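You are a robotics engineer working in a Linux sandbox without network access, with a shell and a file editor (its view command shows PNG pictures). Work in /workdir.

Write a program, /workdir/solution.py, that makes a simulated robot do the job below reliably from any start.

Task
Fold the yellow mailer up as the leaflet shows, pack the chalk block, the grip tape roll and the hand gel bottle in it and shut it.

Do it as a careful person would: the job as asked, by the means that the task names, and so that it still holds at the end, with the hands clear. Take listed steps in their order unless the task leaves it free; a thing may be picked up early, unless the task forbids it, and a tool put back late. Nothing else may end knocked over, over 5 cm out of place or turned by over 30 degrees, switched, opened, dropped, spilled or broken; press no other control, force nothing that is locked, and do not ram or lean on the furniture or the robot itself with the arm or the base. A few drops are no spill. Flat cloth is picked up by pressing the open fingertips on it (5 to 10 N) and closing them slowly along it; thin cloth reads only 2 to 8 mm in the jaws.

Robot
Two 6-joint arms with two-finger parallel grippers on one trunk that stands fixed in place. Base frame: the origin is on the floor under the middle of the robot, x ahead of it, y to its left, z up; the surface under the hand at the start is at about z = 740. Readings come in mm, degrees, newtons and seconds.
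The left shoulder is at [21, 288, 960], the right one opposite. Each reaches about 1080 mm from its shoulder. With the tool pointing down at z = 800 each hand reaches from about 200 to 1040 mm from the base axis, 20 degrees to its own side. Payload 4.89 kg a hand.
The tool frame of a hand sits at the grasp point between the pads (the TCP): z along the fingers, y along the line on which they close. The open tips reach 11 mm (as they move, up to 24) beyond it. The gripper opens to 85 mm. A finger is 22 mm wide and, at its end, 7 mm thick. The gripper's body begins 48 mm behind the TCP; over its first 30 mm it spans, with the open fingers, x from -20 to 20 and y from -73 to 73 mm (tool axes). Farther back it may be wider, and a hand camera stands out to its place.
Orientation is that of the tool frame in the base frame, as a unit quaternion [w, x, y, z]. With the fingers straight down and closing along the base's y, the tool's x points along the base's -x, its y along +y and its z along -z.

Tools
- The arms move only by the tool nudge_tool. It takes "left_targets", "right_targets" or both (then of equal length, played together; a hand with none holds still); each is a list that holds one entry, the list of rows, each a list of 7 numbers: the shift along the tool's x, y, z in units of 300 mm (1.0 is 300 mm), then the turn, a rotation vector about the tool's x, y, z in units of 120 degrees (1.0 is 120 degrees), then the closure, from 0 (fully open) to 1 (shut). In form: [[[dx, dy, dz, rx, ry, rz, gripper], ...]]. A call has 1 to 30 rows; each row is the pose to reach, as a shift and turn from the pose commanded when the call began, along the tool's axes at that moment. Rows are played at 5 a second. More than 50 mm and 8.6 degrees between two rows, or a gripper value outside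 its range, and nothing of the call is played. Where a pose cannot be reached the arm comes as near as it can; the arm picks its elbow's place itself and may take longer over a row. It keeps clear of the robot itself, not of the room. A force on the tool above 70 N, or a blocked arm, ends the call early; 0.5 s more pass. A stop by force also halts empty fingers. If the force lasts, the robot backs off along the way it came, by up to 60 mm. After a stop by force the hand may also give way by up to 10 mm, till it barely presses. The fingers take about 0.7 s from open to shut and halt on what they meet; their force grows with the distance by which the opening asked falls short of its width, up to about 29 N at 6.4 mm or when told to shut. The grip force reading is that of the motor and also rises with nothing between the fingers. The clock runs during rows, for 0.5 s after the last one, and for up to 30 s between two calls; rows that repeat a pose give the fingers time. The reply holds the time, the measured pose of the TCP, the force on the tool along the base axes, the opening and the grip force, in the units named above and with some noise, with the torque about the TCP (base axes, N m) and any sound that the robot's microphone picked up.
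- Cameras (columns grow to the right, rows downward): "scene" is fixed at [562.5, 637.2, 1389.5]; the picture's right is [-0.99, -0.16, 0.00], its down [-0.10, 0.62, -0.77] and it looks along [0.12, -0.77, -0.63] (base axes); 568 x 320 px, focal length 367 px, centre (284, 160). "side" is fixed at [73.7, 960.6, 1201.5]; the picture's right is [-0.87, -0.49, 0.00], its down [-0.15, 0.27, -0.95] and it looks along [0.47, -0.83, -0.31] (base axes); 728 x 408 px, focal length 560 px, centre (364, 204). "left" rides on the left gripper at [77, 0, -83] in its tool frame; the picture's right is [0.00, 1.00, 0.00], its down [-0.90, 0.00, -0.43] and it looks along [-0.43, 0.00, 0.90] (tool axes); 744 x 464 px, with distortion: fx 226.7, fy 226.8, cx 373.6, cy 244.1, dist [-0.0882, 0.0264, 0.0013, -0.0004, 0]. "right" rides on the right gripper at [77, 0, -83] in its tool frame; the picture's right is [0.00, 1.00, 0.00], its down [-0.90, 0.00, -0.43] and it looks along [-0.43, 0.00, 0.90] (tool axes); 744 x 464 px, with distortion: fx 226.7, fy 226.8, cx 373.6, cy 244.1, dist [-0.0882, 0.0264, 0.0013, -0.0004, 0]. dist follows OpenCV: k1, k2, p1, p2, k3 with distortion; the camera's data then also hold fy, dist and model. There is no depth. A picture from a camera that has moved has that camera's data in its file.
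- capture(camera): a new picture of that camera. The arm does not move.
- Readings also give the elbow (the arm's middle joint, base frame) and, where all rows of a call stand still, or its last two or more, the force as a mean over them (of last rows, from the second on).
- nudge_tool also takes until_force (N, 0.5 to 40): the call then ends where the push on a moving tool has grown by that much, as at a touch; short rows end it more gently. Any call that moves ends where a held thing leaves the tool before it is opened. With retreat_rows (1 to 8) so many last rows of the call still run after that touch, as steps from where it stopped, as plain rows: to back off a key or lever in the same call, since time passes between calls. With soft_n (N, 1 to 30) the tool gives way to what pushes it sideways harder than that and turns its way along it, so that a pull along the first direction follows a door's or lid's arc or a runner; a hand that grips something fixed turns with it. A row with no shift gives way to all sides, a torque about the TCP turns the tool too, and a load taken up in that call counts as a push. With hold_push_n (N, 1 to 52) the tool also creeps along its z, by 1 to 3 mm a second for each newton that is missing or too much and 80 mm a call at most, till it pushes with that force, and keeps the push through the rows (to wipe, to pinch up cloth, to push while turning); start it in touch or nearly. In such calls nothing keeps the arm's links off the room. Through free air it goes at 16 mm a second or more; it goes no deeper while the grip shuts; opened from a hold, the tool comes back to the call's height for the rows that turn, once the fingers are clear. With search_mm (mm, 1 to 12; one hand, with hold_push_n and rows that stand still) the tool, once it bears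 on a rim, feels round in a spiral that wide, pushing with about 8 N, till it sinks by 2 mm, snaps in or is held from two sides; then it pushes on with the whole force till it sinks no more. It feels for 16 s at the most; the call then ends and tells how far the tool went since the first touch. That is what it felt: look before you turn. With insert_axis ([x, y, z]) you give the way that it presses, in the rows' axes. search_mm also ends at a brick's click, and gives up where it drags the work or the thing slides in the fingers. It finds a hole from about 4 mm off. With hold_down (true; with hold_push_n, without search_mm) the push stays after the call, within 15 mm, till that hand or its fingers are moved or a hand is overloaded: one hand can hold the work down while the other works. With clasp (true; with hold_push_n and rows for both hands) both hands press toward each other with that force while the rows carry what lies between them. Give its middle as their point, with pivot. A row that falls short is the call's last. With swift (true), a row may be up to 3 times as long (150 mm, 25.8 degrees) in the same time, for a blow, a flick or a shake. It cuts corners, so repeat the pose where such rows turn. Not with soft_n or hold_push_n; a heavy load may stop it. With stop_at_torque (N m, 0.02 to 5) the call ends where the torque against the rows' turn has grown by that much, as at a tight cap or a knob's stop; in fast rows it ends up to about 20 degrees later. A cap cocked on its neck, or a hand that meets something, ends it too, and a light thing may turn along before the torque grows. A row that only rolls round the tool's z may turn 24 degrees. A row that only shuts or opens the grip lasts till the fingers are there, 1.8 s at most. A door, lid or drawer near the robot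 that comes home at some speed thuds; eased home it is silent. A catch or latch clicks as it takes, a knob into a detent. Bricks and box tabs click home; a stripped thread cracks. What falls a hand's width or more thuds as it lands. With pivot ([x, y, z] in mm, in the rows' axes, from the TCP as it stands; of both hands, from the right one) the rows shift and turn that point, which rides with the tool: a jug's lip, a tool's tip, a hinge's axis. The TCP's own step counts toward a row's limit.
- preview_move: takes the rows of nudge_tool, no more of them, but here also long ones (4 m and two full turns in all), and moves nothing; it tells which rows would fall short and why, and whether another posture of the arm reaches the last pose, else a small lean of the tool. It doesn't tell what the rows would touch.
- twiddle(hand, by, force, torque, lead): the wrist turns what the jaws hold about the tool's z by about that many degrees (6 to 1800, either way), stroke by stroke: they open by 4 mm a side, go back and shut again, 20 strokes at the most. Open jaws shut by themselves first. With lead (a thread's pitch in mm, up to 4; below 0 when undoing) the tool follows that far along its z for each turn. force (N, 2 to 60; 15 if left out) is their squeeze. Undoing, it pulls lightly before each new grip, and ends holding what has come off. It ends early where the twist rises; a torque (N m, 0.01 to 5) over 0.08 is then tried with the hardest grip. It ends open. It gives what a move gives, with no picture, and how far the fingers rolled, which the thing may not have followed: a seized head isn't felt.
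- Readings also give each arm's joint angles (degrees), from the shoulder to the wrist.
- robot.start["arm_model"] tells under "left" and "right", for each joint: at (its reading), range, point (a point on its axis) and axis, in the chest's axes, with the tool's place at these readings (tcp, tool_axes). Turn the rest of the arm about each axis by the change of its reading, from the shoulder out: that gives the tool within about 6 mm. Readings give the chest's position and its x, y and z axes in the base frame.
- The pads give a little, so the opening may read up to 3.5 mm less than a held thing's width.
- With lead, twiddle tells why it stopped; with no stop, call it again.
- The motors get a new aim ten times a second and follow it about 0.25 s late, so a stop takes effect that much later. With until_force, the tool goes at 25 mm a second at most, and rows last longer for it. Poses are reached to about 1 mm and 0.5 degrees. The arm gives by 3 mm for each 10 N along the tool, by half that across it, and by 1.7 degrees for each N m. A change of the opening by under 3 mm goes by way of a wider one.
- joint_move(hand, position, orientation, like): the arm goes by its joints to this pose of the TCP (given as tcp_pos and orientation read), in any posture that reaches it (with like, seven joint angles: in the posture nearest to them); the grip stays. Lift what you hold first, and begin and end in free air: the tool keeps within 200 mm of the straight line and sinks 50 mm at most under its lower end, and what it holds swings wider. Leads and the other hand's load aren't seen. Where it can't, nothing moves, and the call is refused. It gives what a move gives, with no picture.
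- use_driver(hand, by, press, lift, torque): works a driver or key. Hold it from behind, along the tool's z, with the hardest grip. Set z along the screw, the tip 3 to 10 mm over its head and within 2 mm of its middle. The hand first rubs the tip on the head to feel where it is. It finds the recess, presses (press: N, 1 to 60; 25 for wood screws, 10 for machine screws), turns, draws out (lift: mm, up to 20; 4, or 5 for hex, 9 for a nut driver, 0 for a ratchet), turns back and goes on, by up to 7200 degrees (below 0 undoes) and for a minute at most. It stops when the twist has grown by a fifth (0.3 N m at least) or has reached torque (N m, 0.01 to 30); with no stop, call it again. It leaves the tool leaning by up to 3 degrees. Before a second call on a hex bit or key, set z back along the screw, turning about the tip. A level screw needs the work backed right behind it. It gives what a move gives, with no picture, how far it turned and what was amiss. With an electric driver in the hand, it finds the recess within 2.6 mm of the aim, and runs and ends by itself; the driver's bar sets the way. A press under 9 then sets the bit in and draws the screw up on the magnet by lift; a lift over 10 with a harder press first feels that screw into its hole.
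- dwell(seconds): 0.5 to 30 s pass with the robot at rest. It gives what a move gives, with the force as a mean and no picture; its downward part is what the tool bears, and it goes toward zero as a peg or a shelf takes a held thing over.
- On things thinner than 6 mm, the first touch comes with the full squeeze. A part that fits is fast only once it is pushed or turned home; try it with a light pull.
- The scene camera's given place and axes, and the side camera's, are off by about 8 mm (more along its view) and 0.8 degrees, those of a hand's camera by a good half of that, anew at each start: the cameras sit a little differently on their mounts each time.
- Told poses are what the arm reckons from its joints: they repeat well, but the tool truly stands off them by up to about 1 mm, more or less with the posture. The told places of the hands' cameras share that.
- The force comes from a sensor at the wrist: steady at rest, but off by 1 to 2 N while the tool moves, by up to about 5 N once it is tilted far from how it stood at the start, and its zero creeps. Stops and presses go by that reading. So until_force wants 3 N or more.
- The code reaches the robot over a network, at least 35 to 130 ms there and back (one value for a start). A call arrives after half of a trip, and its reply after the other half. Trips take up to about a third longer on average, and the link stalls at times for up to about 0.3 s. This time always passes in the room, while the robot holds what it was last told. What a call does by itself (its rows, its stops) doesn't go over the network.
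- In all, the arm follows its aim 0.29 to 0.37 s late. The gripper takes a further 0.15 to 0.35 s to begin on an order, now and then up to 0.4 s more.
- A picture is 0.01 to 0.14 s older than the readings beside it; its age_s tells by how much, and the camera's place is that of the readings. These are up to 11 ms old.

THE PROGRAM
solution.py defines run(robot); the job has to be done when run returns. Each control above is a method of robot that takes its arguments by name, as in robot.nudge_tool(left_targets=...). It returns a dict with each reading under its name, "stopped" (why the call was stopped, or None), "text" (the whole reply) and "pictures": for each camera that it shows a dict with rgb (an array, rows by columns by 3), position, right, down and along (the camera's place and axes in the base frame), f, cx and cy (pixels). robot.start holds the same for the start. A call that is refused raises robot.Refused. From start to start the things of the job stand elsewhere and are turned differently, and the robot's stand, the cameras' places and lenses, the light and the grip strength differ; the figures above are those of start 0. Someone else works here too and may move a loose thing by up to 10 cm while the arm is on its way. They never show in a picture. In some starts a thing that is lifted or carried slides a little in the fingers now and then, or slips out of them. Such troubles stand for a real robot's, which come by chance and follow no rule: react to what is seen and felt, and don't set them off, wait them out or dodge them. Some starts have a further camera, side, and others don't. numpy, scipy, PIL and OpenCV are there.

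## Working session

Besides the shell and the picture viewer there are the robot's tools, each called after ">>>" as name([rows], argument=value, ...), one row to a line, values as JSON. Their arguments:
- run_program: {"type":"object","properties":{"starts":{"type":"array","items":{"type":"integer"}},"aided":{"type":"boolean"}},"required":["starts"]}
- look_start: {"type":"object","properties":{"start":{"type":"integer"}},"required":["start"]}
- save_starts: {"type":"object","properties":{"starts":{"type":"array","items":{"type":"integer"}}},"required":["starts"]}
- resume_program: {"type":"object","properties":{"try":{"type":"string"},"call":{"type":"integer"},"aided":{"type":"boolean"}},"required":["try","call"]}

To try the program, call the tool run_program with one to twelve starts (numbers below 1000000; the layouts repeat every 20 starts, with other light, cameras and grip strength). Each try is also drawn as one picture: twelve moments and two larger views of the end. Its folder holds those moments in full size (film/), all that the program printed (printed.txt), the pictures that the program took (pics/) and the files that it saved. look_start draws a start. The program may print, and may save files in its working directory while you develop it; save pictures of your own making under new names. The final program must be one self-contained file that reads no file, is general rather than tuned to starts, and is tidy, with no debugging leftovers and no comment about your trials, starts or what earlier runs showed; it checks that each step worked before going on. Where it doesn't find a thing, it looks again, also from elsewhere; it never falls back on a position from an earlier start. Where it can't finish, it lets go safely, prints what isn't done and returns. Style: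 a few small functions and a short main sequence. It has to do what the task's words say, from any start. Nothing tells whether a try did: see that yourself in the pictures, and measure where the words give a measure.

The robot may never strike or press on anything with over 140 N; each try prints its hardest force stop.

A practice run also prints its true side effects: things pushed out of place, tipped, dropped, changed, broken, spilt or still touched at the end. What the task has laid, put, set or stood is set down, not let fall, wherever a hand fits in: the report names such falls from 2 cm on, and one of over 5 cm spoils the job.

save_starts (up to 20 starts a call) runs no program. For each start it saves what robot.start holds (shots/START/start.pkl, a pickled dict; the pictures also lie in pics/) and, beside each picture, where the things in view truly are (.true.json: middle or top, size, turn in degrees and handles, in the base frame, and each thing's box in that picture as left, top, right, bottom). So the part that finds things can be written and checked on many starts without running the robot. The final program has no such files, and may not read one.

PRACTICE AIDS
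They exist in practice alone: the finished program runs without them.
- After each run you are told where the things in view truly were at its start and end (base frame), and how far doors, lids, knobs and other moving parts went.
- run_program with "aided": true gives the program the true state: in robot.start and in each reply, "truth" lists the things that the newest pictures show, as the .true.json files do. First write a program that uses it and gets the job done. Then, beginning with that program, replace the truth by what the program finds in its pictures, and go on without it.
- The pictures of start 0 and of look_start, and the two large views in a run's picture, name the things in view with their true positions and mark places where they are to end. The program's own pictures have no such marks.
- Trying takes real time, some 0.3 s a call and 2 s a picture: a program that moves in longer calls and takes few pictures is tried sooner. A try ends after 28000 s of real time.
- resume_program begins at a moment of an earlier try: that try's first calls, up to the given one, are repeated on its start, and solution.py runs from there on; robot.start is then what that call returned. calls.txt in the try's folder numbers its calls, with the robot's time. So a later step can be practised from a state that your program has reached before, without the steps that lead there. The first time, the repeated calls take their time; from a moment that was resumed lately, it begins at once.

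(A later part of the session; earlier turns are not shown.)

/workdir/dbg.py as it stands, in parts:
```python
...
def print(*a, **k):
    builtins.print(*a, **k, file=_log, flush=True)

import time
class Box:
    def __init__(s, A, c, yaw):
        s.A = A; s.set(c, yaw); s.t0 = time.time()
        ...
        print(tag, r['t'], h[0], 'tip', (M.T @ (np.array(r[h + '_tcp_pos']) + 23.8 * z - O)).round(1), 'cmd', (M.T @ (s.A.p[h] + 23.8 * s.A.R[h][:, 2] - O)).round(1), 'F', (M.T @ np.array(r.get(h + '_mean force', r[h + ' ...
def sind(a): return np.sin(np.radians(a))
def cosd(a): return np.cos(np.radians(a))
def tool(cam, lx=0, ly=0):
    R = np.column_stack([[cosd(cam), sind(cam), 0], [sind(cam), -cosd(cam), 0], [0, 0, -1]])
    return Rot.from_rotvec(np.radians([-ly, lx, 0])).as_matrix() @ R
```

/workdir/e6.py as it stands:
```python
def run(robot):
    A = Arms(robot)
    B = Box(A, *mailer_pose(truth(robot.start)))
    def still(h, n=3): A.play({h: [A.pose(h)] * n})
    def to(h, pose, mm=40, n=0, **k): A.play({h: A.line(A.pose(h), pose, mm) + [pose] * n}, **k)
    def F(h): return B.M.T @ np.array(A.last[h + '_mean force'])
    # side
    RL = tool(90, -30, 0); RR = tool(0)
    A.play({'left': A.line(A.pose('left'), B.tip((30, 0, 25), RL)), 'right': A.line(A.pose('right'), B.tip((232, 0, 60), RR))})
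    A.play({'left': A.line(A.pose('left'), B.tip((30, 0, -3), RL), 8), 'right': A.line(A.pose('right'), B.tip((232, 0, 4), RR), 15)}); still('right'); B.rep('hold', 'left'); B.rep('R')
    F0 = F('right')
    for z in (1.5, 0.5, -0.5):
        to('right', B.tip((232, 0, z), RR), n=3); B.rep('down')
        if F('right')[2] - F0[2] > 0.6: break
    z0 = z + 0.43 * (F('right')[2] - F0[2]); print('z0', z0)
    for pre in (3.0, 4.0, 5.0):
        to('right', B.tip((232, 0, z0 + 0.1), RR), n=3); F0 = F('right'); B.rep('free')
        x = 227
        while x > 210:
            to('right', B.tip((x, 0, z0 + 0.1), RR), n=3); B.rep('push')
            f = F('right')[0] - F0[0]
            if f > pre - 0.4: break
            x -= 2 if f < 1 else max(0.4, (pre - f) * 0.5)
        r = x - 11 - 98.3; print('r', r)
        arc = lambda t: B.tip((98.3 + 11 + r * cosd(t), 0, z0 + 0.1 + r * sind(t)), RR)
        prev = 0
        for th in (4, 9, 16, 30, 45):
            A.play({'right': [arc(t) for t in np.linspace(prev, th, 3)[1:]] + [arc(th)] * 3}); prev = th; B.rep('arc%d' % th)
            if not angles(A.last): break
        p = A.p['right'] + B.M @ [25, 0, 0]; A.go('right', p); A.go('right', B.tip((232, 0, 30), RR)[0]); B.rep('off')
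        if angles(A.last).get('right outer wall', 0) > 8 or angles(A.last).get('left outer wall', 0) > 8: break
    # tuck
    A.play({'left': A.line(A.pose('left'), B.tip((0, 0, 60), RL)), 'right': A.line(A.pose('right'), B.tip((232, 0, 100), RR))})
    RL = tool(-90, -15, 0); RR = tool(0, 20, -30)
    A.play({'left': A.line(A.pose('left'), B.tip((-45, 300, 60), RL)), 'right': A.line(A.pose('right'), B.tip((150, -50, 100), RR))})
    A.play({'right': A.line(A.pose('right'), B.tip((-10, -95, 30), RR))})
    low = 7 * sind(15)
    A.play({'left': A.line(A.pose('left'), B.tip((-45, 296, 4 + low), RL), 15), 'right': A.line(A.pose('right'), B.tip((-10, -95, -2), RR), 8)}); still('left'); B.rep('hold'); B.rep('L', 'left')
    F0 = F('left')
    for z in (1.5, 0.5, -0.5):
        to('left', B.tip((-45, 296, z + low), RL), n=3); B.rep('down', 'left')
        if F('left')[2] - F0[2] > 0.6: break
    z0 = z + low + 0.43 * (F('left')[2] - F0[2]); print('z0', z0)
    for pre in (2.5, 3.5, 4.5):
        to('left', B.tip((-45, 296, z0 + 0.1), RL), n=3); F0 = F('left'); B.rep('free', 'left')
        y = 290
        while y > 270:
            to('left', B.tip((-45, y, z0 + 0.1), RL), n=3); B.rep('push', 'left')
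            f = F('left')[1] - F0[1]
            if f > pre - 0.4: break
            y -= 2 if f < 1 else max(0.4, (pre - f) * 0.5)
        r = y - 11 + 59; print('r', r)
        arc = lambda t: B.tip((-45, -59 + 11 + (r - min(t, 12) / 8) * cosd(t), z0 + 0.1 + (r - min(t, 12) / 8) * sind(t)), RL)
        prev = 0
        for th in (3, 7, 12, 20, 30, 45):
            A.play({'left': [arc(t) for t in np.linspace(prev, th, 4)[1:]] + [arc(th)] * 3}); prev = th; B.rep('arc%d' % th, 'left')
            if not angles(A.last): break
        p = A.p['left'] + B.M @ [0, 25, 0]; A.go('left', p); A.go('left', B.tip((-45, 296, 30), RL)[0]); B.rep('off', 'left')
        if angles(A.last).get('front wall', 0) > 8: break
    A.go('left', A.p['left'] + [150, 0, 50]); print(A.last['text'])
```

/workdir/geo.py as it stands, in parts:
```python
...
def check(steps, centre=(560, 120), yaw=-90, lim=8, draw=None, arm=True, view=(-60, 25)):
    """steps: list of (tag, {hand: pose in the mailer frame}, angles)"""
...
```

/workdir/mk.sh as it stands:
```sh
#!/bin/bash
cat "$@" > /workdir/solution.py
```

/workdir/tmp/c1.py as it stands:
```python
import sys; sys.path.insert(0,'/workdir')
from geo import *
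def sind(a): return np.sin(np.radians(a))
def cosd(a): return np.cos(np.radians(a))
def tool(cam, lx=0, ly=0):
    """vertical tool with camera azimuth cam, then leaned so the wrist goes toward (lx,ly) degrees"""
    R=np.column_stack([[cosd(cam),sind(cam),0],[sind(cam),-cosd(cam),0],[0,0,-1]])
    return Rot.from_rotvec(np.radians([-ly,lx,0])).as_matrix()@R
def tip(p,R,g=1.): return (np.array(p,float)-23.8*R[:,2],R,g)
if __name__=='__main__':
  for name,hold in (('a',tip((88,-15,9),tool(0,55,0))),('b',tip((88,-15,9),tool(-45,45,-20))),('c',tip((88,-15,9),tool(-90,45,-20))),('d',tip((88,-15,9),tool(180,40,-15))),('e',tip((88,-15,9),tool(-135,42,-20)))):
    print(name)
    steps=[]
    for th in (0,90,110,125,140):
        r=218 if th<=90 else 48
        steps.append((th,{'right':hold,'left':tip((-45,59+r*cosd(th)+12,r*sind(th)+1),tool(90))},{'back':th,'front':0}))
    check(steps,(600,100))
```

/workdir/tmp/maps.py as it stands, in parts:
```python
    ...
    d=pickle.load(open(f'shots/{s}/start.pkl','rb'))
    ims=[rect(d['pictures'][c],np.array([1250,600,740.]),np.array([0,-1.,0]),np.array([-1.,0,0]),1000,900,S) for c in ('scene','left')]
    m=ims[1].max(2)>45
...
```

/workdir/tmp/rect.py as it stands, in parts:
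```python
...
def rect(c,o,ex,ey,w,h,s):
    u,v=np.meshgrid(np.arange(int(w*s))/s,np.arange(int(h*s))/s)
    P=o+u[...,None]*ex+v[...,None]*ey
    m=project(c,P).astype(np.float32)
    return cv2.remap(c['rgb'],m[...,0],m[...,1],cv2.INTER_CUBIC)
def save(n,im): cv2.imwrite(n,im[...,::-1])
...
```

```bash
cd /workdir && cat $(ls -d runs/* | tail -1)/log.txt | cut -c1-250
```

```text
hold 8.7 l tip [23.9 -5.1 10.3] cmd [30. -0. -3.] F [ 1.4 -0.6  3. ] {} [629.0, 56.0, 741.0] -95.0 
R 8.7 r tip [232.1  -0.3   3.8] cmd [232.   0.   4.] F [-0.  -0.2 -0.3] {} [629.0, 56.0, 741.0] -95.0 
down 10.2 r tip [232.2  -0.    0.7] cmd [232.    0.    1.5] F [ 0.2  0.3 -0.3] {} [629.0, 56.0, 741.0] -95.0 
down 11.7 r tip [232.2  -0.    0.3] cmd [232.    0.    0.5] F [0.6 0.1 1.1] {} [629.0, 56.0, 741.0] -95.0 
z0 1.0891000000000002
free 13.2 r tip [232.2  -0.    0.3] cmd [232.    0.    1.2] F [0.6 0.1 0.1] {} [629.0, 56.0, 741.0] -95.0 
push 14.7 r tip [227.1  -0.3   0.5] cmd [227.    0.    1.2] F [ 0.6  0.4 -0.4] {} [629.0, 56.0, 741.0] -95.0 
push 16.1 r tip [ 2.251e+02 -1.000e-01  4.000e-01] cmd [225.    0.    1.2] F [ 0.2  0.6 -0.5] {} [629.0, 56.0, 741.0] -95.0 
push 17.6 r tip [223.2  -0.4   0.6] cmd [223.    0.    1.2] F [ 0.7  0.6 -0.4] {} [630.0, 57.0, 741.0] -95.0 
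push 19.1 r tip [ 2.21e+02 -1.00e-01  6.00e-01] cmd [221.    0.    1.2] F [ 0.1  0.3 -0.4] {} [630.0, 59.0, 741.0] -95.0 
push 20.6 r tip [219.   -0.8   0.8] cmd [219.    0.    1.2] F [-0.4  0.4 -0.3] {} [631.0, 61.0, 741.0] -95.0 
push 22.1 r tip [217.   -0.6   0.8] cmd [217.   -0.    1.2] F [-0.5  0.4  0.2] {} [631.0, 63.0, 742.0] -96.0 
push 23.5 r tip [215.   -0.    1.1] cmd [215.   -0.    1.2] F [-0.2  0.1 -0.6] {} [632.0, 65.0, 741.0] -96.0 
push 25.0 r tip [2.131e+02 2.000e-01 9.000e-01] cmd [213.   -0.    1.2] F [ 0.1 -0.  -0.2] {} [632.0, 67.0, 741.0] -96.0 
push 26.5 r tip [211.1  -0.3   0.9] cmd [211.   -0.    1.2] F [ 0.5 -0.1 -0.7] {} [632.0, 69.0, 742.0] -96.0 
r 99.7
arc4 28.2 r tip [209.3  -0.5   7.9] cmd [208.8  -0.    8.1] F [-0.2  0.  -1. ] {} [633.0, 70.0, 742.0] -96.0 
off 29.9 r tip [232.7  -0.4  29.8] cmd [232.   0.  30.] F [ 0.1  0.6 -0.1] {} [633.0, 70.0, 742.0] -96.0 
free 31.4 r tip [ 2.326e+02 -2.000e-01  7.000e-01] cmd [232.    0.    1.2] F [ 0.2 -0.2 -0.8] {} [633.0, 70.0, 742.0] -96.0 
push 32.9 r tip [227.1  -0.7   1.1] cmd [227.    0.    1.2] F [-0.2  0.  -0.2] {} [633.0, 70.0, 742.0] -96.0 
push 34.4 r tip [225.2  -0.3   1.3] cmd [225.    0.    1.2] F [-0.  -0.5 -0.2] {} [633.0, 70.0, 742.0] -96.0 
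push 35.9 r tip [223.1   0.3   1.3] cmd [223.    0.    1.2] F [0.3 0.  0. ] {} [633.0, 70.0, 742.0] -96.0 
push 37.3 r tip [221.3  -0.4   0.9] cmd [221.    0.    1.2] F [ 0.4  0.  -0.7] {} [633.0, 70.0, 742.0] -96.0 
push 38.8 r tip [219.   -0.3   1. ] cmd [219.    0.    1.2] F [ 0.1 -0.7 -0.2] {} [633.0, 70.0, 742.0] -96.0 
push 40.3 r tip [217.4  -0.6   1.1] cmd [217.   -0.    1.2] F [-0.3 -0.4 -0.5] {} [633.0, 70.0, 742.0] -96.0 
push 41.8 r tip [2.148e+02 1.000e-01 1.300e+00] cmd [215.   -0.    1.2] F [ 0.3 -0.2 -0.5] {} [633.0, 70.0, 742.0] -96.0 
push 43.3 r tip [213.8  -0.3   1.3] cmd [213.   -0.    1.2] F [ 0.5  0.7 -0.3] {} [633.0, 70.0, 742.0] -96.0 
push 44.8 r tip [211.7  -0.    1.4] cmd [211.   -0.    1.2] F [-0.1  0.6  0.4] {} [633.0, 70.0, 742.0] -96.0 
r 99.7
arc4 46.4 r tip [208.8  -0.5   7.4] cmd [208.8  -0.    8.1] F [-0.2 -0.5 -1. ] {} [633.0, 70.0, 742.0] -96.0 
off 48.2 r tip [ 2.323e+02 -2.000e-01  3.020e+01] cmd [232.   0.  30.] F [ 0.4 -0.4 -0.9] {} [633.0, 70.0, 742.0] -96.0 
free 49.7 r tip [232.   -0.3   1. ] cmd [232.    0.    1.2] F [ 0.1  0.4 -0.4] {} [633.0, 70.0, 742.0] -96.0 
push 51.2 r tip [227.5  -0.3   1.2] cmd [227.    0.    1.2] F [ 0.2 -0.3 -0.8] {} [633.0, 70.0, 742.0] -96.0 
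push 52.6 r tip [2.255e+02 1.000e-01 1.000e+00] cmd [225.    0.    1.2] F [ 0.3  0.2 -0.2] {} [633.0, 70.0, 742.0] -96.0 
push 54.2 r tip [223.5  -0.4   1. ] cmd [223.    0.    1.2] F [ 0.1 -0.2 -0.2] {} [633.0, 70.0, 742.0] -96.0 
push 55.7 r tip [ 2.214e+02 -2.000e-01  1.000e+00] cmd [221.    0.    1.2] F [ 0.2 -0.  -0.7] {} [633.0, 70.0, 742.0] -96.0 
push 57.1 r tip [2.19e+02 2.00e-01 1.20e+00] cmd [219.    0.    1.2] F [ 0.2  0.  -0.4] {} [633.0, 70.0, 742.0] -96.0 
push 58.6 r tip [ 2.172e+02 -2.000e-01  1.100e+00] cmd [217.   -0.    1.2] F [ 0.4 -0.2 -0.6] {} [633.0, 70.0, 742.0] -96.0 
push 60.1 r tip [215.2  -0.    1. ] cmd [215.   -0.    1.2] F [ 0.1  0.1 -0.5] {} [633.0, 70.0, 742.0] -96.0 
push 61.6 r tip [213.1  -0.7   1.2] cmd [213.   -0.    1.2] F [-0.6  0.2 -0.8] {} [633.0, 70.0, 742.0] -96.0 
push 63.1 r tip [210.9  -0.3   1.1] cmd [211.   -0.    1.2] F [ 0.  -0.1 -0.8] {} [633.0, 70.0, 742.0] -96.0 
r 99.7
arc4 64.8 r tip [2.092e+02 2.000e-01 8.500e+00] cmd [208.8  -0.    8.1] F [ 0.2  0.1 -0.7] {} [633.0, 70.0, 742.0] -96.0 
off 66.5 r tip [232.3  -0.5  30.3] cmd [232.   0.  30.] F [-0.6  0.   0.5] {} [633.0, 70.0, 742.0] -96.0 
hold 77.2 r tip [-10.  -95.4   6.8] cmd [-10. -95.  -2.] F [ 1.8 -2.1 20.1] {} [633.0, 70.0, 741.0] -96.0 
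L 77.2 l tip [  4.5 272.6  32. ] cmd [-45.  296.    5.8] F [ 1.  -0.8  1.6] {} [633.0, 70.0, 741.0] -96.0 
down 78.7 l tip [  4.7 272.4  29.5] cmd [-45.  296.    3.3] F [ 0.9 -0.8  1.8] {} [633.0, 70.0, 742.0] -96.0 
down 80.2 l tip [  3.7 272.5  28.1] cmd [-45.  296.    2.3] F [ 0.8 -0.5  1.8] {} [633.0, 70.0, 742.0] -96.0 
down 81.7 l tip [  3.6 272.1  27.5] cmd [-45.  296.    1.3] F [ 1.  -0.5  1.7] {} [633.0, 70.0, 742.0] -96.0 
z0 1.3762333157176452
free 83.2 l tip [  3.6 272.1  27.5] cmd [-45.  296.    1.5] F [ 0.9 -0.6  1.6] {} [633.0, 70.0, 742.0] -96.0 
push 84.6 l tip [  4.4 266.6  27.6] cmd [-45.  290.    1.5] F [ 0.7 -0.6  1.6] {} [633.0, 70.0, 742.0] -96.0 
push 86.1 l tip [  3.8 264.8  27.8] cmd [-45.  288.    1.5] F [ 0.9 -0.6  1.5] {} [633.0, 70.0, 742.0] -96.0 
push 87.6 l tip [  4.3 262.3  27. ] cmd [-45.  286.    1.5] F [ 0.8 -0.5  1.6] {} [633.0, 70.0, 742.0] -96.0 
push 89.1 l tip [  4.  260.9  27.6] cmd [-45.  284.    1.5] F [ 0.8 -0.6  1.7] {} [633.0, 70.0, 742.0] -96.0 
push 90.6 l tip [  3.8 258.4  27.9] cmd [-45.  282.    1.5] F [ 1.2 -0.8  1.5] {} [633.0, 70.0, 742.0] -96.0 
push 92.1 l tip [  4.1 256.9  27.9] cmd [-45.  280.    1.5] F [ 0.9 -0.6  1.6] {} [633.0, 70.0, 742.0] -96.0 
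push 93.5 l tip [  4.4 254.2  27.4] cmd [-45.  278.    1.5] F [ 0.7 -0.6  1.4] {} [633.0, 70.0, 742.0] -96.0 
push 95.0 l tip [  4.5 252.8  27.8] cmd [-45.  276.    1.5] F [ 0.7 -0.6  1.3] {} [633.0, 70.0, 742.0] -96.0 
push 96.5 l tip [  3.7 250.6  27.9] cmd [-45.  274.    1.5] F [ 0.9 -0.6  1.5] {} [633.0, 70.0, 742.0] -96.0 
push 98.0 l tip [  4.3 248.8  28.5] cmd [-45.  272.    1.5] F [ 1.1 -0.6  1.4] {} [633.0, 70.0, 742.0] -96.0 
r 318
arc3 99.9 l tip [  4.2 246.1  44.6] cmd [-45.  269.2  18.1] F [ 0.8 -0.7  1.1] {} [633.0, 70.0, 742.0] -96.0 
off 101.8 l tip [  4.3 272.7  54.6] cmd [-45. 296.  30.] F [ 1.2 -0.5  1.1] {} [633.0, 70.0, 742.0] -96.0 
free 103.2 l tip [  4.3 272.6  27. ] cmd [-45.  296.    1.5] F [ 0.9 -0.5  1.5] {} [633.0, 70.0, 742.0] -96.0 
push 104.7 l tip [  3.9 266.7  27.2] cmd [-45.  290.    1.5] F [ 0.6 -0.5  1.3] {} [633.0, 70.0, 742.0] -96.0 
push 106.2 l tip [  4.6 264.   27.4] cmd [-45.  288.    1.5] F [ 1.1 -0.5  1.3] {} [633.0, 70.0, 742.0] -96.0 
push 107.7 l tip [  4.1 262.6  27.5] cmd [-45.  286.    1.5] F [ 1.  -0.6  1.4] {} [633.0, 70.0, 742.0] -96.0 
push 109.2 l tip [  3.8 260.5  27.8] cmd [-45.  284.    1.5] F [ 1.  -0.7  1.3] {} [633.0, 70.0, 742.0] -96.0 
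push 110.7 l tip [  4.4 258.2  27.4] cmd [-45.  282.    1.5] F [ 0.8 -0.6  1.4] {} [633.0, 70.0, 741.0] -96.0 
push 112.1 l tip [  4.2 256.5  27.6] cmd [-45.  280.    1.5] F [ 1.  -0.9  1.6] {} [633.0, 70.0, 741.0] -96.0 
push 113.6 l tip [  4.4 255.2  27.9] cmd [-45.  278.    1.5] F [ 0.9 -0.7  1.4] {} [633.0, 70.0, 741.0] -96.0 
push 115.1 l tip [  4.1 252.4  27.5] cmd [-45.  276.    1.5] F [ 0.9 -0.4  1.5] {} [633.0, 70.0, 741.0] -96.0 
push 116.6 l tip [  4.4 251.   28. ] cmd [-45.  274.    1.5] F [ 0.7 -0.5  1.4] {} [633.0, 70.0, 741.0] -96.0 
push 118.1 l tip [  4.  248.6  28.2] cmd [-45.  272.    1.5] F [ 1.  -0.3  1.3] {} [633.0, 70.0, 741.0] -96.0 
r 318
arc3 119.9 l tip [  3.9 246.3  44.6] cmd [-45.  269.2  18.1] F [ 0.9 -0.7  1.1] {} [633.0, 70.0, 741.0] -96.0 
off 121.8 l tip [  3.6 272.5  55.3] cmd [-45. 296.  30.] F [ 1.1 -0.4  1.4] {} [633.0, 70.0, 741.0] -96.0 
free 123.3 l tip [  3.6 272.4  27. ] cmd [-45.  296.    1.5] F [ 1.3 -0.9  1.4] {} [633.0, 70.0, 741.0] -96.0 
push 124.8 l tip [  3.8 266.7  27.3] cmd [-45.  290.    1.5] F [ 0.8 -0.5  1.5] {} [633.0, 70.0, 741.0] -96.0 
push 126.3 l tip [  4.3 265.   27.5] cmd [-45.  288.    1.5] F [ 1.2 -0.3  1.4] {} [633.0, 70.0, 741.0] -96.0 
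push 127.8 l tip [  4.  262.7  27.7] cmd [-45.  286.    1.5] F [ 0.9 -0.5  1.4] {} [633.0, 70.0, 741.0] -96.0 
push 129.3 l tip [  4.8 260.4  27. ] cmd [-45.  284.    1.5] F [ 0.9 -0.4  1.4] {} [633.0, 70.0, 741.0] -96.0 
push 130.7 l tip [  4.2 258.6  27.5] cmd [-45.  282.    1.5] F [ 0.9 -0.5  1.4] {} [633.0, 70.0, 741.0] -96.0 
push 132.2 l tip [  3.7 256.1  27.9] cmd [-45.  280.    1.5] F [ 1.  -0.4  1.5] {} [633.0, 70.0, 741.0] -96.0 
push 133.7 l tip [  4.4 254.9  27.8] cmd [-45.  278.    1.5] F [ 1.1 -0.4  1.5] {} [633.0, 70.0, 741.0] -96.0 
push 135.2 l tip [  4.1 252.1  27.1] cmd [-45.  276.    1.5] F [ 1.1 -0.5  1.5] {} [633.0, 70.0, 741.0] -96.0 
push 136.7 l tip [  4.7 250.2  27.9] cmd [-45.  274.    1.5] F [ 1.  -0.5  1.5] {} [633.0, 70.0, 741.0] -96.0 
push 138.2 l tip [  4.4 248.6  28.1] cmd [-45.  272.    1.5] F [ 1.  -0.4  1.3] {} [633.0, 70.0, 741.0] -96.0 
r 318
arc3 140.0 l tip [  4.2 245.8  44.7] cmd [-45.  269.2  18.1] F [ 1.  -0.5  1.4] {} [633.0, 70.0, 741.0] -96.0 
off 141.9 l tip [  3.5 272.9  55.4] cmd [-45. 296.  30.] F [ 0.9 -0.6  1.3] {} [633.0, 70.0, 741.0] -96.0 
t: 143.0
left_tcp_pos: [911.7, 34.5, 822.0]
left_orientation: [-0.017, 0.039, 0.99, -0.132]
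left_wrist_force: [-1.1, -0.8, 1.3]
left_ft_torque: [0.13, -0.19, 0.05]
left_grip_width: 0.0
left_grasp_force: 35.5
left_joint angles: [12.1, 82.1, 0.0, 2.6, 85.4, 74.8, 7.7]
left_elbow: [470.0, 325.0, 1018.2]
left hand out of reach, approached as far as the arm can: row 1 (row 1: joint 3 at its end (1 is at the shoulder); short by 29.0 mm and 0.0 degrees)
right_tcp_pos: [523.1, 67.6, 765.9]
right_orientation: [0.306, -0.641, 0.699, -0.077]
right_wrist_force: [-0.1, -1.7, 20.0]
right_ft_torque: [-0.23, 0.0, -0.04]
right_grip_width: 0.0
right_grasp_force: 32.5
right_joint angles: [36.8, 44.2, 0.0, 114.4, 195.0, 95.1, -49.8]
right_elbow: [293.0, -237.0, 1265.0]
left joints allow a turn about the tool's z of: [180.0, -160.0]
chest position: [-0.3, -0.0, 959.9]
chest axes: [[1.0, 0.0, 0.0003], [0.0, 1.0, 0.0001], [-0.0003, -0.0001, 1.0]]
```

```bash
cd /workdir && cat > lib0.py <<'EOF'
import numpy as np, cv2, pickle
from scipy.spatial.transform import Rotation as Rot

HANDS = ('left', 'right')
TIP = 23.8
DOWN = np.diag([-1.0, 1.0, -1.0])


def sind(a): return np.sin(np.radians(a))
def cosd(a): return np.cos(np.radians(a))
def turn(x=0.0, y=0.0, z=0.0): return Rot.from_rotvec(np.radians([x, y, z])).as_matrix()
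def quat2R(q): return Rot.from_quat([q[1], q[2], q[3], q[0]]).as_matrix()


def split(R):
    """Lean (about x, about y) and roll of a tool orientation, in degrees from the start orientation."""
    z = -R[:, 2]
    axis = np.cross([0, 0, 1], z)
    lean = axis / max(np.linalg.norm(axis), 1e-9) * np.degrees(np.arccos(np.clip(z[2], -1, 1)))
    flat = turn(*lean).T @ R @ DOWN
    return np.array([lean[0], lean[1], np.degrees(np.arctan2(flat[1, 0], flat[0, 0]))])


def join(a):
    return turn(a[0], a[1]) @ turn(z=a[2]) @ DOWN


class Arms:
    def __init__(s, robot):
        s.robot = robot; s.last = robot.start
        s.p = {}; s.R = {}; s.g = {}
        for h in HANDS:
            s.sync(h); s.g[h] = min(1, max(0, 1 - s.last[h + '_grip_width'] / 85.0))
    def sync(s, h):
        s.p[h] = np.array(s.last[h + '_tcp_pos'], float); s.R[h] = quat2R(s.last[h + '_orientation'])
    def play(s, paths, **kw):
        n = max(len(v) for v in paths.values())
        for i in range(0, n, 30):
            args = {}; ends = {}
            for h, path in paths.items():
                part = [path[min(j, len(path) - 1)] for j in range(i, min(i + 30, n))]
                rows = [list(s.R[h].T @ (p - s.p[h]) / 300) + list(np.degrees(Rot.from_matrix(s.R[h].T @ R).as_rotvec()) / 120) + [g] for p, R, g in part]
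                args[h + '_targets'] = [[[float(v) for v in r] for r in rows]]; ends[h] = part[-1]
            s.last = s.robot.nudge_tool(**args, **kw)
            for h, e in ends.items():
                s.p[h], s.R[h], s.g[h] = e
            short = [l for l in s.last['text'].split('\n') if 'out of reach' in l]
            for l in short:
                print('SHORT', l); s.sync(l.split()[0])
            if s.last['stopped']:
                print('STOP', s.last['stopped'])
                for h in paths: s.sync(h)
            if short or s.last['stopped']: break
        return s.last
    def line(s, a, b, mm=40, deg=7.5):
        u, v = split(a[1]), split(b[1])
        n = int(max(1, np.ceil(np.linalg.norm(b[0] - a[0]) / mm), np.ceil(np.linalg.norm(v - u) / deg)))
        tip = lambda q: q[0] + TIP * q[1][:, 2]
        out = []
        for t in np.arange(1, n + 1) / n:
            R = join(u + (v - u) * t)
            out.append((tip(a) + (tip(b) - tip(a)) * t - TIP * R[:, 2], R, a[2] + (b[2] - a[2]) * t))
        return out
    def pose(s, h): return (s.p[h], s.R[h], s.g[h])
    def go(s, h, p=None, R=None, g=None, mm=40, deg=7.5, **kw):
        b = (s.p[h] if p is None else np.array(p, float), s.R[h] if R is None else R, s.g[h] if g is None else g)
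        return s.play({h: s.line(s.pose(h), b, mm, deg)}, **kw)
EOF
python3 - <<'EOF'
import re
s=open('/workdir/dbg.py').read()
s=s.replace("def sind(a): return np.sin(np.radians(a))\ndef cosd(a): return np.cos(np.radians(a))\n","")
s=s.replace("import time\n","import time\nnp.set_printoptions(suppress=True)\n")
open('/workdir/dbg.py','w').write(s)
s=open('/workdir/e6.py').read()
s=s.replace("RL = tool(90, -30, 0)","RL = tool(180, -30, 0)").replace("RL = tool(-90, -15, 0)","RL = tool(-90, -30, 0)").replace("7 * sind(15)","7 * sind(30)")
s=s.replace("    A.go('left', A.p['left'] + [150, 0, 50]); print(A.last['text'])\n","")
s=s.replace("while x > 210","while x > 218").replace("while y > 270","while y > 278")
s=s.replace("x = 227","x = 225").replace("y = 290","y = 289")
open('/workdir/e6.py','w').write(s)
EOF
./mk.sh lib0.py dbg.py e6.py
python3 - <<'EOF'
import sys; sys.path.insert(0,'/workdir/tmp')
from c1 import *
check([('s',{'left':tip((30,0,3),tool(180,-30,0)),'right':tip((232,0,1),tool(0))},{}),
('t',{'left':tip((-45,296,4),tool(-90,-30,0)),'right':tip((-10,-95,8),tool(0,20,-30))},{}),
('t',{'left':tip((-45,189,240),tool(-90,-30,0)),'right':tip((-10,-95,8),tool(0,20,-30))},{})],(629,56),-95)
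EOF
```

```text
s | l q[101 147  60 -82] tip+/base:0 tip-/base:0 link+/z:26 link-/z:26 cam/z:43 | r q[107 141  90 -74] || hands 176 tip+ link-
t | l q[ 27 103  60   0] link+/z:29 | r q[114 194  95 -50] tip+/front:0 tip-/front:2 link+/z:27 body/z:50 cam/z:47 || hands 292 w2 link-
t | l q[53 98 60  0] | r q[114 194  95 -50] tip+/front:0 tip-/front:2 link+/z:27 body/z:50 cam/z:47 || hands 297 tip+ link-
```

>>> run_program(starts=[18], aided=true)

```text
start 18: the program ran to its end; ended at 107 s after 64 calls; force stops 0; side effects: kit box front is still touched; picture: runs/010_start18/film.png
truly, at the start (base frame, mm): yellow mailer middle [629.0, 56.0, 741.0], turned -95.0 degrees; chalk block middle [527.0, -310.0, 755.0], turned 124.0 degrees; yellow mailer inside top [633.0, 55.0, 743.0], turned -95.0 degrees; grip tape roll middle [633.0, -220.0, 752.0], turned -27.0 degrees; hand gel bottle middle [755.0, -178.0, 751.0], turned 43.0 degrees; yellow mailer front wall middle [544.0, 63.0, 741.0], turned to 0.0 degrees (shut 90.0, open 0.0); yellow mailer left front ear middle [555.0, 184.0, 741.0], turned to -0.0 degrees (shut 90.0, open 0.0); yellow mailer left outer wall middle [640.0, 181.0, 741.0], turned to -0.0 degrees (shut 90.0, open 0.0); yellow mailer left wall top middle [643.0, 212.0, 741.0], turned to 0.0 degrees (shut 90.0, open 0.0); yellow mailer left inner wall middle [646.0, 242.0, 741.0], turned to 0.0 degrees (shut 90.0, open 0.0); yellow mailer right front ear middle [534.0, -57.0, 741.0], turned to -0.0 degrees (shut 90.0, open 0.0); yellow mailer back wall middle [716.0, 48.0, 741.0], turned to -0.0 degrees (shut 90.0, open 0.0); yellow mailer left back ear middle [725.0, 169.0, 741.0], turned to 0.0 degrees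 (shut 90.0, open 0.0); vinyl hand weight middle [594.0, -490.0, 764.0], turned 0.0 degrees; yellow mailer right outer wall middle [619.0, -70.0, 741.0], turned to -0.0 degrees (shut 90.0, open 0.0); vinyl hand weight middle [506.0, -490.0, 761.0], turned 0.0 degrees
truly, at the end (base frame, mm): yellow mailer middle [631.0, 57.0, 742.0], turned -95.0 degrees; chalk block middle [527.0, -310.0, 755.0], turned 124.0 degrees; yellow mailer inside top [634.0, 57.0, 744.0], turned -95.0 degrees; grip tape roll middle [633.0, -220.0, 752.0], turned -27.0 degrees; hand gel bottle middle [755.0, -178.0, 751.0], turned 43.0 degrees; yellow mailer front wall middle [545.0, 64.0, 741.0], turned to 0.6 degrees (shut 90.0, open 0.0); yellow mailer tuck flap middle [882.0, 35.0, 742.0], turned to 0.9 degrees (shut 90.0, open 0.0); yellow mailer left front ear middle [556.0, 185.0, 742.0], turned to 0.0 degrees (shut 90.0, open 0.0); yellow mailer right front ear middle [535.0, -56.0, 742.0], turned to 0.1 degrees (shut 90.0, open 0.0); yellow mailer left lid wing middle [812.0, 149.0, 742.0], turned to -0.0 degrees (shut 90.0, open 0.0); yellow mailer lid middle [801.0, 42.0, 742.0], turned to -0.2 degrees (shut 90.0, open 0.0); mailer leaflet middle [1036.0, -36.0, 873.0], turned -96.0 degrees; yellow mailer left outer wall middle [641.0, 182.0, 742.0], turned to 0.0 degrees (shut 90.0, open 0.0); yellow mailer right outer wall middle [620.0, -68.0, 747.0], turned to 9.8 degrees (shut 90.0, open 0.0); yellow mailer left wall top middle [644.0, 213.0, 742.0], turned to -0.0 degrees (shut 90.0, open 0.0); yellow mailer right wall top middle [617.0, -98.0, 752.0], turned to -0.5 degrees (shut 90.0, open 0.0)
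truly, parts that move: yellow mailer front wall turns from 90 (shut) to 0 (open) degrees: 0 at the start, 0 to 4.4 on the way, 0.6 at the end; yellow mailer left front ear turns from 90 (shut) to 0 (open) degrees: -0 at the start, -0 to -0 on the way, 0 at the end; yellow mailer left outer wall turns from 90 (shut) to 0 (open) degrees: -0 at the start, -0 to 0.2 on the way, 0 at the end; yellow mailer left wall top turns from 90 (shut) to 0 (open) degrees: 0 at the start, 0 to 0 on the way, -0 at the end; yellow mailer left inner wall turns from 90 (shut) to 0 (open) degrees: 0 at the start, 0 to 0 on the way, -0 at the end; yellow mailer right front ear turns from 90 (shut) to 0 (open) degrees: -0 at the start, -0 to 0.1 on the way, 0.1 at the end; yellow mailer back wall turns from 90 (shut) to 0 (open) degrees: -0 at the start, -1 to -0 on the way, -1 at the end; yellow mailer left back ear turns from 90 (shut) to 0 (open) degrees: 0 at the start, 0 to 0.1 on the way, 0.1 at the end
```

```bash
cd /workdir && cat $(ls -d runs/* | tail -1)/log.txt | cut -c1-250
```

```text
hold 6.3 l tip [29.7  0.   8.4] cmd [30. -0. -3.] F [ 1.  -7.9 31.4] {} [630.0, 55.0, 741.0] -95.0 
R 6.3 r tip [232.2  -0.7   4.3] cmd [232.   0.   4.] F [-0.2 -0.3  0.4] {} [630.0, 55.0, 741.0] -95.0 
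down 7.8 r tip [231.9  -0.4   1.6] cmd [232.    0.    1.5] F [-0.2  0.3  0. ] {} [630.0, 55.0, 741.0] -95.0 
down 9.2 r tip [232.   -0.8   1.1] cmd [232.    0.    0.5] F [-0.1  0.3  0.1] {} [630.0, 55.0, 741.0] -95.0 
down 10.7 r tip [231.6  -0.4   0.3] cmd [232.    0.   -0.5] F [0.5 0.3 2. ] {} [630.0, 55.0, 741.0] -95.0 
z0 0.14500000000000002
free 12.2 r tip [231.6  -0.4   0.3] cmd [232.    0.    0.2] F [0.2 1.  1.7] {} [630.0, 55.0, 741.0] -95.0 
push 14.6 r tip [225.2  -0.2   0.4] cmd [225.    0.    0.2] F [ 0.3 -0.2  1. ] {} [630.0, 55.0, 741.0] -95.0 
push 16.0 r tip [224.5   0.1   0.3] cmd [223.    0.    0.2] F [4.3 0.5 2. ] {} [630.0, 55.0, 741.0] -95.0 
r 113.7
arc4 17.7 r tip [224.3  -0.2   7.3] cmd [222.7   0.    8.2] F [ 5.7  0.5 -0.6] {'right inner wall': 1, 'right wall top': 1, 'right outer wall': 2} [630.0, 55.0, 741.0] -95.0 
arc9 19.4 r tip [223.2   0.3  17.1] cmd [221.6  -0.   18. ] F [ 4.4  0.7 -0.6] {'right inner wall': 3, 'right wall top': 4, 'right outer wall': 5} [630.0, 55.0, 741.0] -95.0 
arc16 21.1 r tip [219.8  -0.1  31. ] cmd [218.6  -0.   31.6] F [ 4.3 -0.4  0.4] {'right inner wall': 8, 'right wall top': 8, 'right outer wall': 8} [630.0, 55.0, 741.0] -95.0 
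arc30 22.8 r tip [207.8  -0.1  56.8] cmd [207.8   0.   57.1] F [ 0.2 -0.1 -0.2] {} [630.0, 55.0, 741.0] -95.0 
off 24.7 r tip [232.1  -0.1  29.1] cmd [232.   0.  30.] F [ 0.5 -0.8 -0.1] {} [630.0, 55.0, 741.0] -95.0 
free 26.1 r tip [232.   -0.2   0.4] cmd [232.    0.    0.2] F [0.6 0.2 1.3] {} [630.0, 55.0, 741.0] -95.0 
push 27.6 r tip [225.4  -0.2   0.4] cmd [225.    0.    0.2] F [ 1.4 -0.   1.3] {} [630.0, 55.0, 741.0] -95.0 
push 29.1 r tip [224.5  -0.1   0.3] cmd [223.    0.    0.2] F [4.5 0.7 1.9] {} [630.0, 55.0, 741.0] -95.0 
r 113.7
arc4 30.8 r tip [224.3  -0.2   6.5] cmd [222.7   0.    8.2] F [ 5.6  1.3 -0.1] {'right inner wall': 1, 'right wall top': 1, 'right outer wall': 3} [630.0, 55.0, 741.0] -95.0 
arc9 32.5 r tip [223.2  -0.1  17. ] cmd [221.6  -0.   18. ] F [ 4.   1.2 -0.6] {'right inner wall': 4, 'right wall top': 4, 'right outer wall': 5} [630.0, 56.0, 741.0] -95.0 
arc16 34.2 r tip [219.6  -0.3  30.7] cmd [218.6  -0.   31.6] F [3.8 0.2 0.1] {'right inner wall': 6, 'right wall top': 7, 'right outer wall': 10} [630.0, 56.0, 741.0] -95.0 
arc30 35.8 r tip [208.6  -0.5  55.9] cmd [207.8   0.   57.1] F [ 2.7 -0.5 -0.1] {'right inner wall': 10, 'right wall top': 11, 'right outer wall': 20} [630.0, 56.0, 741.0] -95.0 
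arc45 37.5 r tip [190.    0.1  79.9] cmd [189.7  -0.   80.6] F [ 1.8 -0.8  0. ] {'right inner wall': 10, 'right wall top': 12, 'right outer wall': 35} [630.0, 56.0, 741.0] -95.0 
off 39.5 r tip [231.9  -0.3  29.6] cmd [232.   0.  30.] F [-0.1 -0.2 -0.7] {'right outer wall': 10} [630.0, 56.0, 741.0] -95.0 
hold 49.3 r tip [ -9.8 -95.6   6.6] cmd [-10. -95.  -2.] F [ 2.5 -1.9 20.2] {'right outer wall': 10} [630.0, 57.0, 741.0] -95.0 
L 49.3 l tip [-45.4 295.1   7.6] cmd [-45.  296.    7.5] F [ 1.6 -0.6  3.3] {'right outer wall': 10} [630.0, 57.0, 741.0] -95.0 
down 50.8 l tip [-45.6 295.3   5.1] cmd [-45. 296.   5.] F [ 1.6 -0.6  3.1] {'right outer wall': 10} [630.0, 57.0, 741.0] -95.0 
down 52.3 l tip [-45.7 295.8   3.9] cmd [-45. 296.   4.] F [ 1.8 -0.6  3. ] {'right outer wall': 10} [630.0, 57.0, 741.0] -95.0 
down 53.8 l tip [-45.6 295.5   3.4] cmd [-45. 296.   3.] F [ 1.9 -0.7  3. ] {'right outer wall': 10} [630.0, 57.0, 741.0] -95.0 
z0 2.8881999999999994
free 55.2 l tip [-45.4 295.7   3.2] cmd [-45. 296.   3.] F [ 2.  -0.8  3.1] {'right outer wall': 10} [630.0, 57.0, 741.0] -95.0 
push 56.7 l tip [-45.6 289.9   3.5] cmd [-45. 289.   3.] F [1.8 2.7 3. ] {'right outer wall': 10} [630.0, 57.0, 741.0] -95.0 
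r 337
arc3 58.6 l tip [-45.5 288.9  21.3] cmd [-45.  288.2  20.6] F [1.1 3.6 2.7] {'lid': 3, 'right outer wall': 10} [630.0, 57.0, 742.0] -95.0 
arc7 60.5 l tip [-45.6 286.3  44.3] cmd [-45.  285.6  44. ] F [1.4 3.9 3.1] {'front wall': 2, 'lid': 4, 'right outer wall': 10} [630.0, 57.0, 744.0] -95.0 
arc12 62.4 l tip [-45.6 280.3  73.5] cmd [-45.  280.2  72.7] F [2.3 3.  3.4] {'front wall': 4, 'tuck flap': 1, 'lid': 7, 'right outer wall': 10} [630.0, 57.0, 746.0] -95.0 
arc20 64.3 l tip [-45.4 266.5 117.8] cmd [-45.  267.3 117.7] F [ 1.7 -0.5  2.8] {'tuck flap': 1, 'right outer wall': 10} [630.0, 57.0, 742.0] -95.0 
arc30 66.2 l tip [-44.5 242.1 170.5] cmd [-45.  242.6 170.7] F [ 1.7 -0.9  3. ] {'right outer wall': 10, 'tuck flap': 1, 'back wall': -1} [630.0, 57.0, 742.0] -95.0 
arc45 68.0 l tip [-44.7 189.  239.7] cmd [-45.  189.2 240.2] F [ 1.8 -1.   2.9] {'right outer wall': 10, 'back wall': -1} [630.0, 57.0, 742.0] -95.0 
off 70.9 l tip [-45.1 295.4  29.3] cmd [-45. 296.  30.] F [ 1.8 -0.4  2.6] {'tuck flap': 1, 'right outer wall': 10} [630.0, 57.0, 742.0] -95.0 
free 72.4 l tip [-45.5 295.8   2.9] cmd [-45. 296.   3.] F [ 1.7 -0.6  3.2] {'tuck flap': 1, 'right outer wall': 10} [630.0, 57.0, 742.0] -95.0 
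push 73.9 l tip [-45.8 290.    3.3] cmd [-45. 289.   3.] F [1.8 3.  3. ] {'tuck flap': 1, 'right outer wall': 10} [630.0, 57.0, 742.0] -95.0 
r 337
arc3 75.8 l tip [-45.6 289.2  21.3] cmd [-45.  288.2  20.6] F [1.6 3.9 3. ] {'tuck flap': 1, 'lid': 2, 'right outer wall': 10} [630.0, 57.0, 742.0] -95.0 
arc7 77.7 l tip [-45.7 286.6  44.3] cmd [-45.  285.6  44. ] F [1.5 3.1 3.2] {'front wall': 2, 'tuck flap': 1, 'lid': 4, 'right outer wall': 10} [630.0, 57.0, 744.0] -95.0 
arc12 79.5 l tip [-45.3 280.4  73.4] cmd [-45.  280.2  72.7] F [0.8 2.5 3.3] {'front wall': 4, 'tuck flap': 1, 'lid': 7, 'right outer wall': 10} [630.0, 57.0, 746.0] -95.0 
arc20 81.4 l tip [-45.1 266.9 117.3] cmd [-45.  267.3 117.7] F [ 1.9 -0.6  3. ] {'tuck flap': 1, 'right outer wall': 10} [630.0, 57.0, 742.0] -95.0 
arc30 83.3 l tip [-45.  242.2 170.3] cmd [-45.  242.6 170.7] F [ 1.8 -0.9  2.9] {'right outer wall': 10, 'tuck flap': 1, 'back wall': -1} [630.0, 57.0, 742.0] -95.0 
arc45 85.2 l tip [-45.  188.8 240. ] cmd [-45.  189.2 240.2] F [ 1.8 -0.7  3.2] {'right outer wall': 10, 'back wall': -1} [630.0, 57.0, 742.0] -95.0 
off 88.1 l tip [-45.4 295.7  30.5] cmd [-45. 296.  30.] F [ 1.4 -0.9  3.3] {'tuck flap': 1, 'right outer wall': 10} [630.0, 57.0, 742.0] -95.0 
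free 89.6 l tip [-45.3 295.5   3.2] cmd [-45. 296.   3.] F [ 1.8 -0.7  3.1] {'tuck flap': 1, 'right outer wall': 10} [630.0, 57.0, 742.0] -95.0 
push 91.1 l tip [-45.6 290.1   3.2] cmd [-45. 289.   3.] F [2.2 3.3 3.1] {'right outer wall': 10} [630.0, 57.0, 742.0] -95.0 
push 92.5 l tip [-45.6 290.1   3.2] cmd [-45.  288.6   3. ] F [2.  3.5 3.2] {'right outer wall': 10} [630.0, 57.0, 742.0] -95.0 
r 336.6
arc3 94.4 l tip [-45.5 289.2  21.2] cmd [-45.  287.8  20.6] F [1.4 5.  3. ] {'lid': 2, 'right outer wall': 10} [630.0, 57.0, 742.0] -95.0 
arc7 96.3 l tip [-45.4 286.4  44.4] cmd [-45.  285.2  43.9] F [1.4 3.7 3.2] {'front wall': 2, 'lid': 5, 'right outer wall': 10} [630.0, 57.0, 743.0] -95.0 
arc12 98.2 l tip [-45.6 280.6  72.9] cmd [-45.  279.8  72.7] F [1.4 2.4 2.9] {'front wall': 4, 'tuck flap': 1, 'lid': 7, 'right outer wall': 10} [630.0, 57.0, 746.0] -95.0 
arc20 100.3 l tip [-44.9 266.4 117.2] cmd [-45.  266.9 117.6] F [ 1.9 -0.7  2.9] {'front wall': 1, 'tuck flap': 1, 'right outer wall': 10} [631.0, 57.0, 742.0] -95.0 
arc30 102.2 l tip [-44.6 242.6 170.4] cmd [-45.  242.2 170.5] F [ 1.9 -0.8  3. ] {'front wall': 1, 'right outer wall': 10, 'tuck flap': 1, 'back wall': -1} [631.0, 57.0, 742.0] -95.0 
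arc45 104.1 l tip [-44.8 189.  239.5] cmd [-45.  189.  239.9] F [ 1.5 -0.7  3. ] {'right outer wall': 10, 'back wall': -1} [631.0, 57.0, 742.0] -95.0 
off 107.1 l tip [-45.2 295.2  29. ] cmd [-45. 296.  30.] F [ 1.8 -0.5  2.8] {'tuck flap': 1, 'right outer wall': 10} [631.0, 57.0, 742.0] -95.0 
```

```bash
cd /workdir
cat tmp/rect.py; cat > tmp/tops.py <<'EOF'
import sys; sys.path.insert(0,'/workdir/tmp')
from rect import *
import pickle
tiles=[]
for s in map(int,sys.argv[1:]):
    st=pickle.load(open(f'/workdir/shots/{s}/start.pkl','rb'))
    row=[]
    for n in ('scene','left'):
        c=st['pictures'][n]
        im=rect(c,np.array([1150,750,740.]),np.array([0,-1,0.]),np.array([-1,0,0.]),1300,900,0.3)
        im=np.ascontiguousarray(im)
        for y in range(-400,701,200): cv2.line(im,(int((750-y)*.3),262),(int((750-y)*.3),270),(255,0,0)); cv2.putText(im,str(y),(int((750-y)*.3)-12,258),0,.3,(255,0,0))
        cv2.putText(im,f'{s} {n}',(3,12),0,.45,(255,0,0))
        row.append(im)
    tiles.append(np.hstack(row))
while len(tiles)%2: tiles.append(tiles[0]*0)
save('/workdir/tmp/tops.png',np.vstack([np.hstack(tiles[i:i+2]) for i in range(0,len(tiles),2)]))
EOF
python3 tmp/tops.py 0 1 2 3 4 5 6 7 8 9
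```

```text
import pickle,numpy as np,cv2
def project(c,P):
    d=P-c['position']; X=np.stack([d@c['right'],d@c['down'],d@c['along']],-1)
    z=np.maximum(X[...,2],1e-3); x=X[...,0]/z;y=X[...,1]/z
    if 'dist' in c:
        k1,k2,p1,p2,k3=c['dist']; r2=x*x+y*y; k=1+k1*r2+k2*r2*r2+k3*r2**3
        x,y=x*k+2*p1*x*y+p2*(r2+2*x*x), y*k+p1*(r2+2*y*y)+2*p2*x*y
    return np.stack([x*c['f']+c['cx'],y*c.get('fy',c['f'])+c['cy']],-1)
def rect(c,o,ex,ey,w,h,s):
    u,v=np.meshgrid(np.arange(int(w*s))/s,np.arange(int(h*s))/s)
    P=o+u[...,None]*ex+v[...,None]*ey
    m=project(c,P).astype(np.float32)
    return cv2.remap(c['rgb'],m[...,0],m[...,1],cv2.INTER_CUBIC)
def save(n,im): cv2.imwrite(n,im[...,::-1])
if __name__=='__main__':
    pics=pickle.load(open('runs/002_start0/e1.pkl','rb'))
    bl = np.array([918, 231, 740.]); br = np.array([877, -180, 740.]); tl = np.array([1060, 217, 1013.])
    ex=(br-bl)/np.linalg.norm(br-bl); ey=(bl-tl)/np.linalg.norm(bl-tl)
    for i in range(1,8):
        save(f'tmp/leaf{i}.png',rect(pics[i],tl,ex,ey,420,310,3.5))
```

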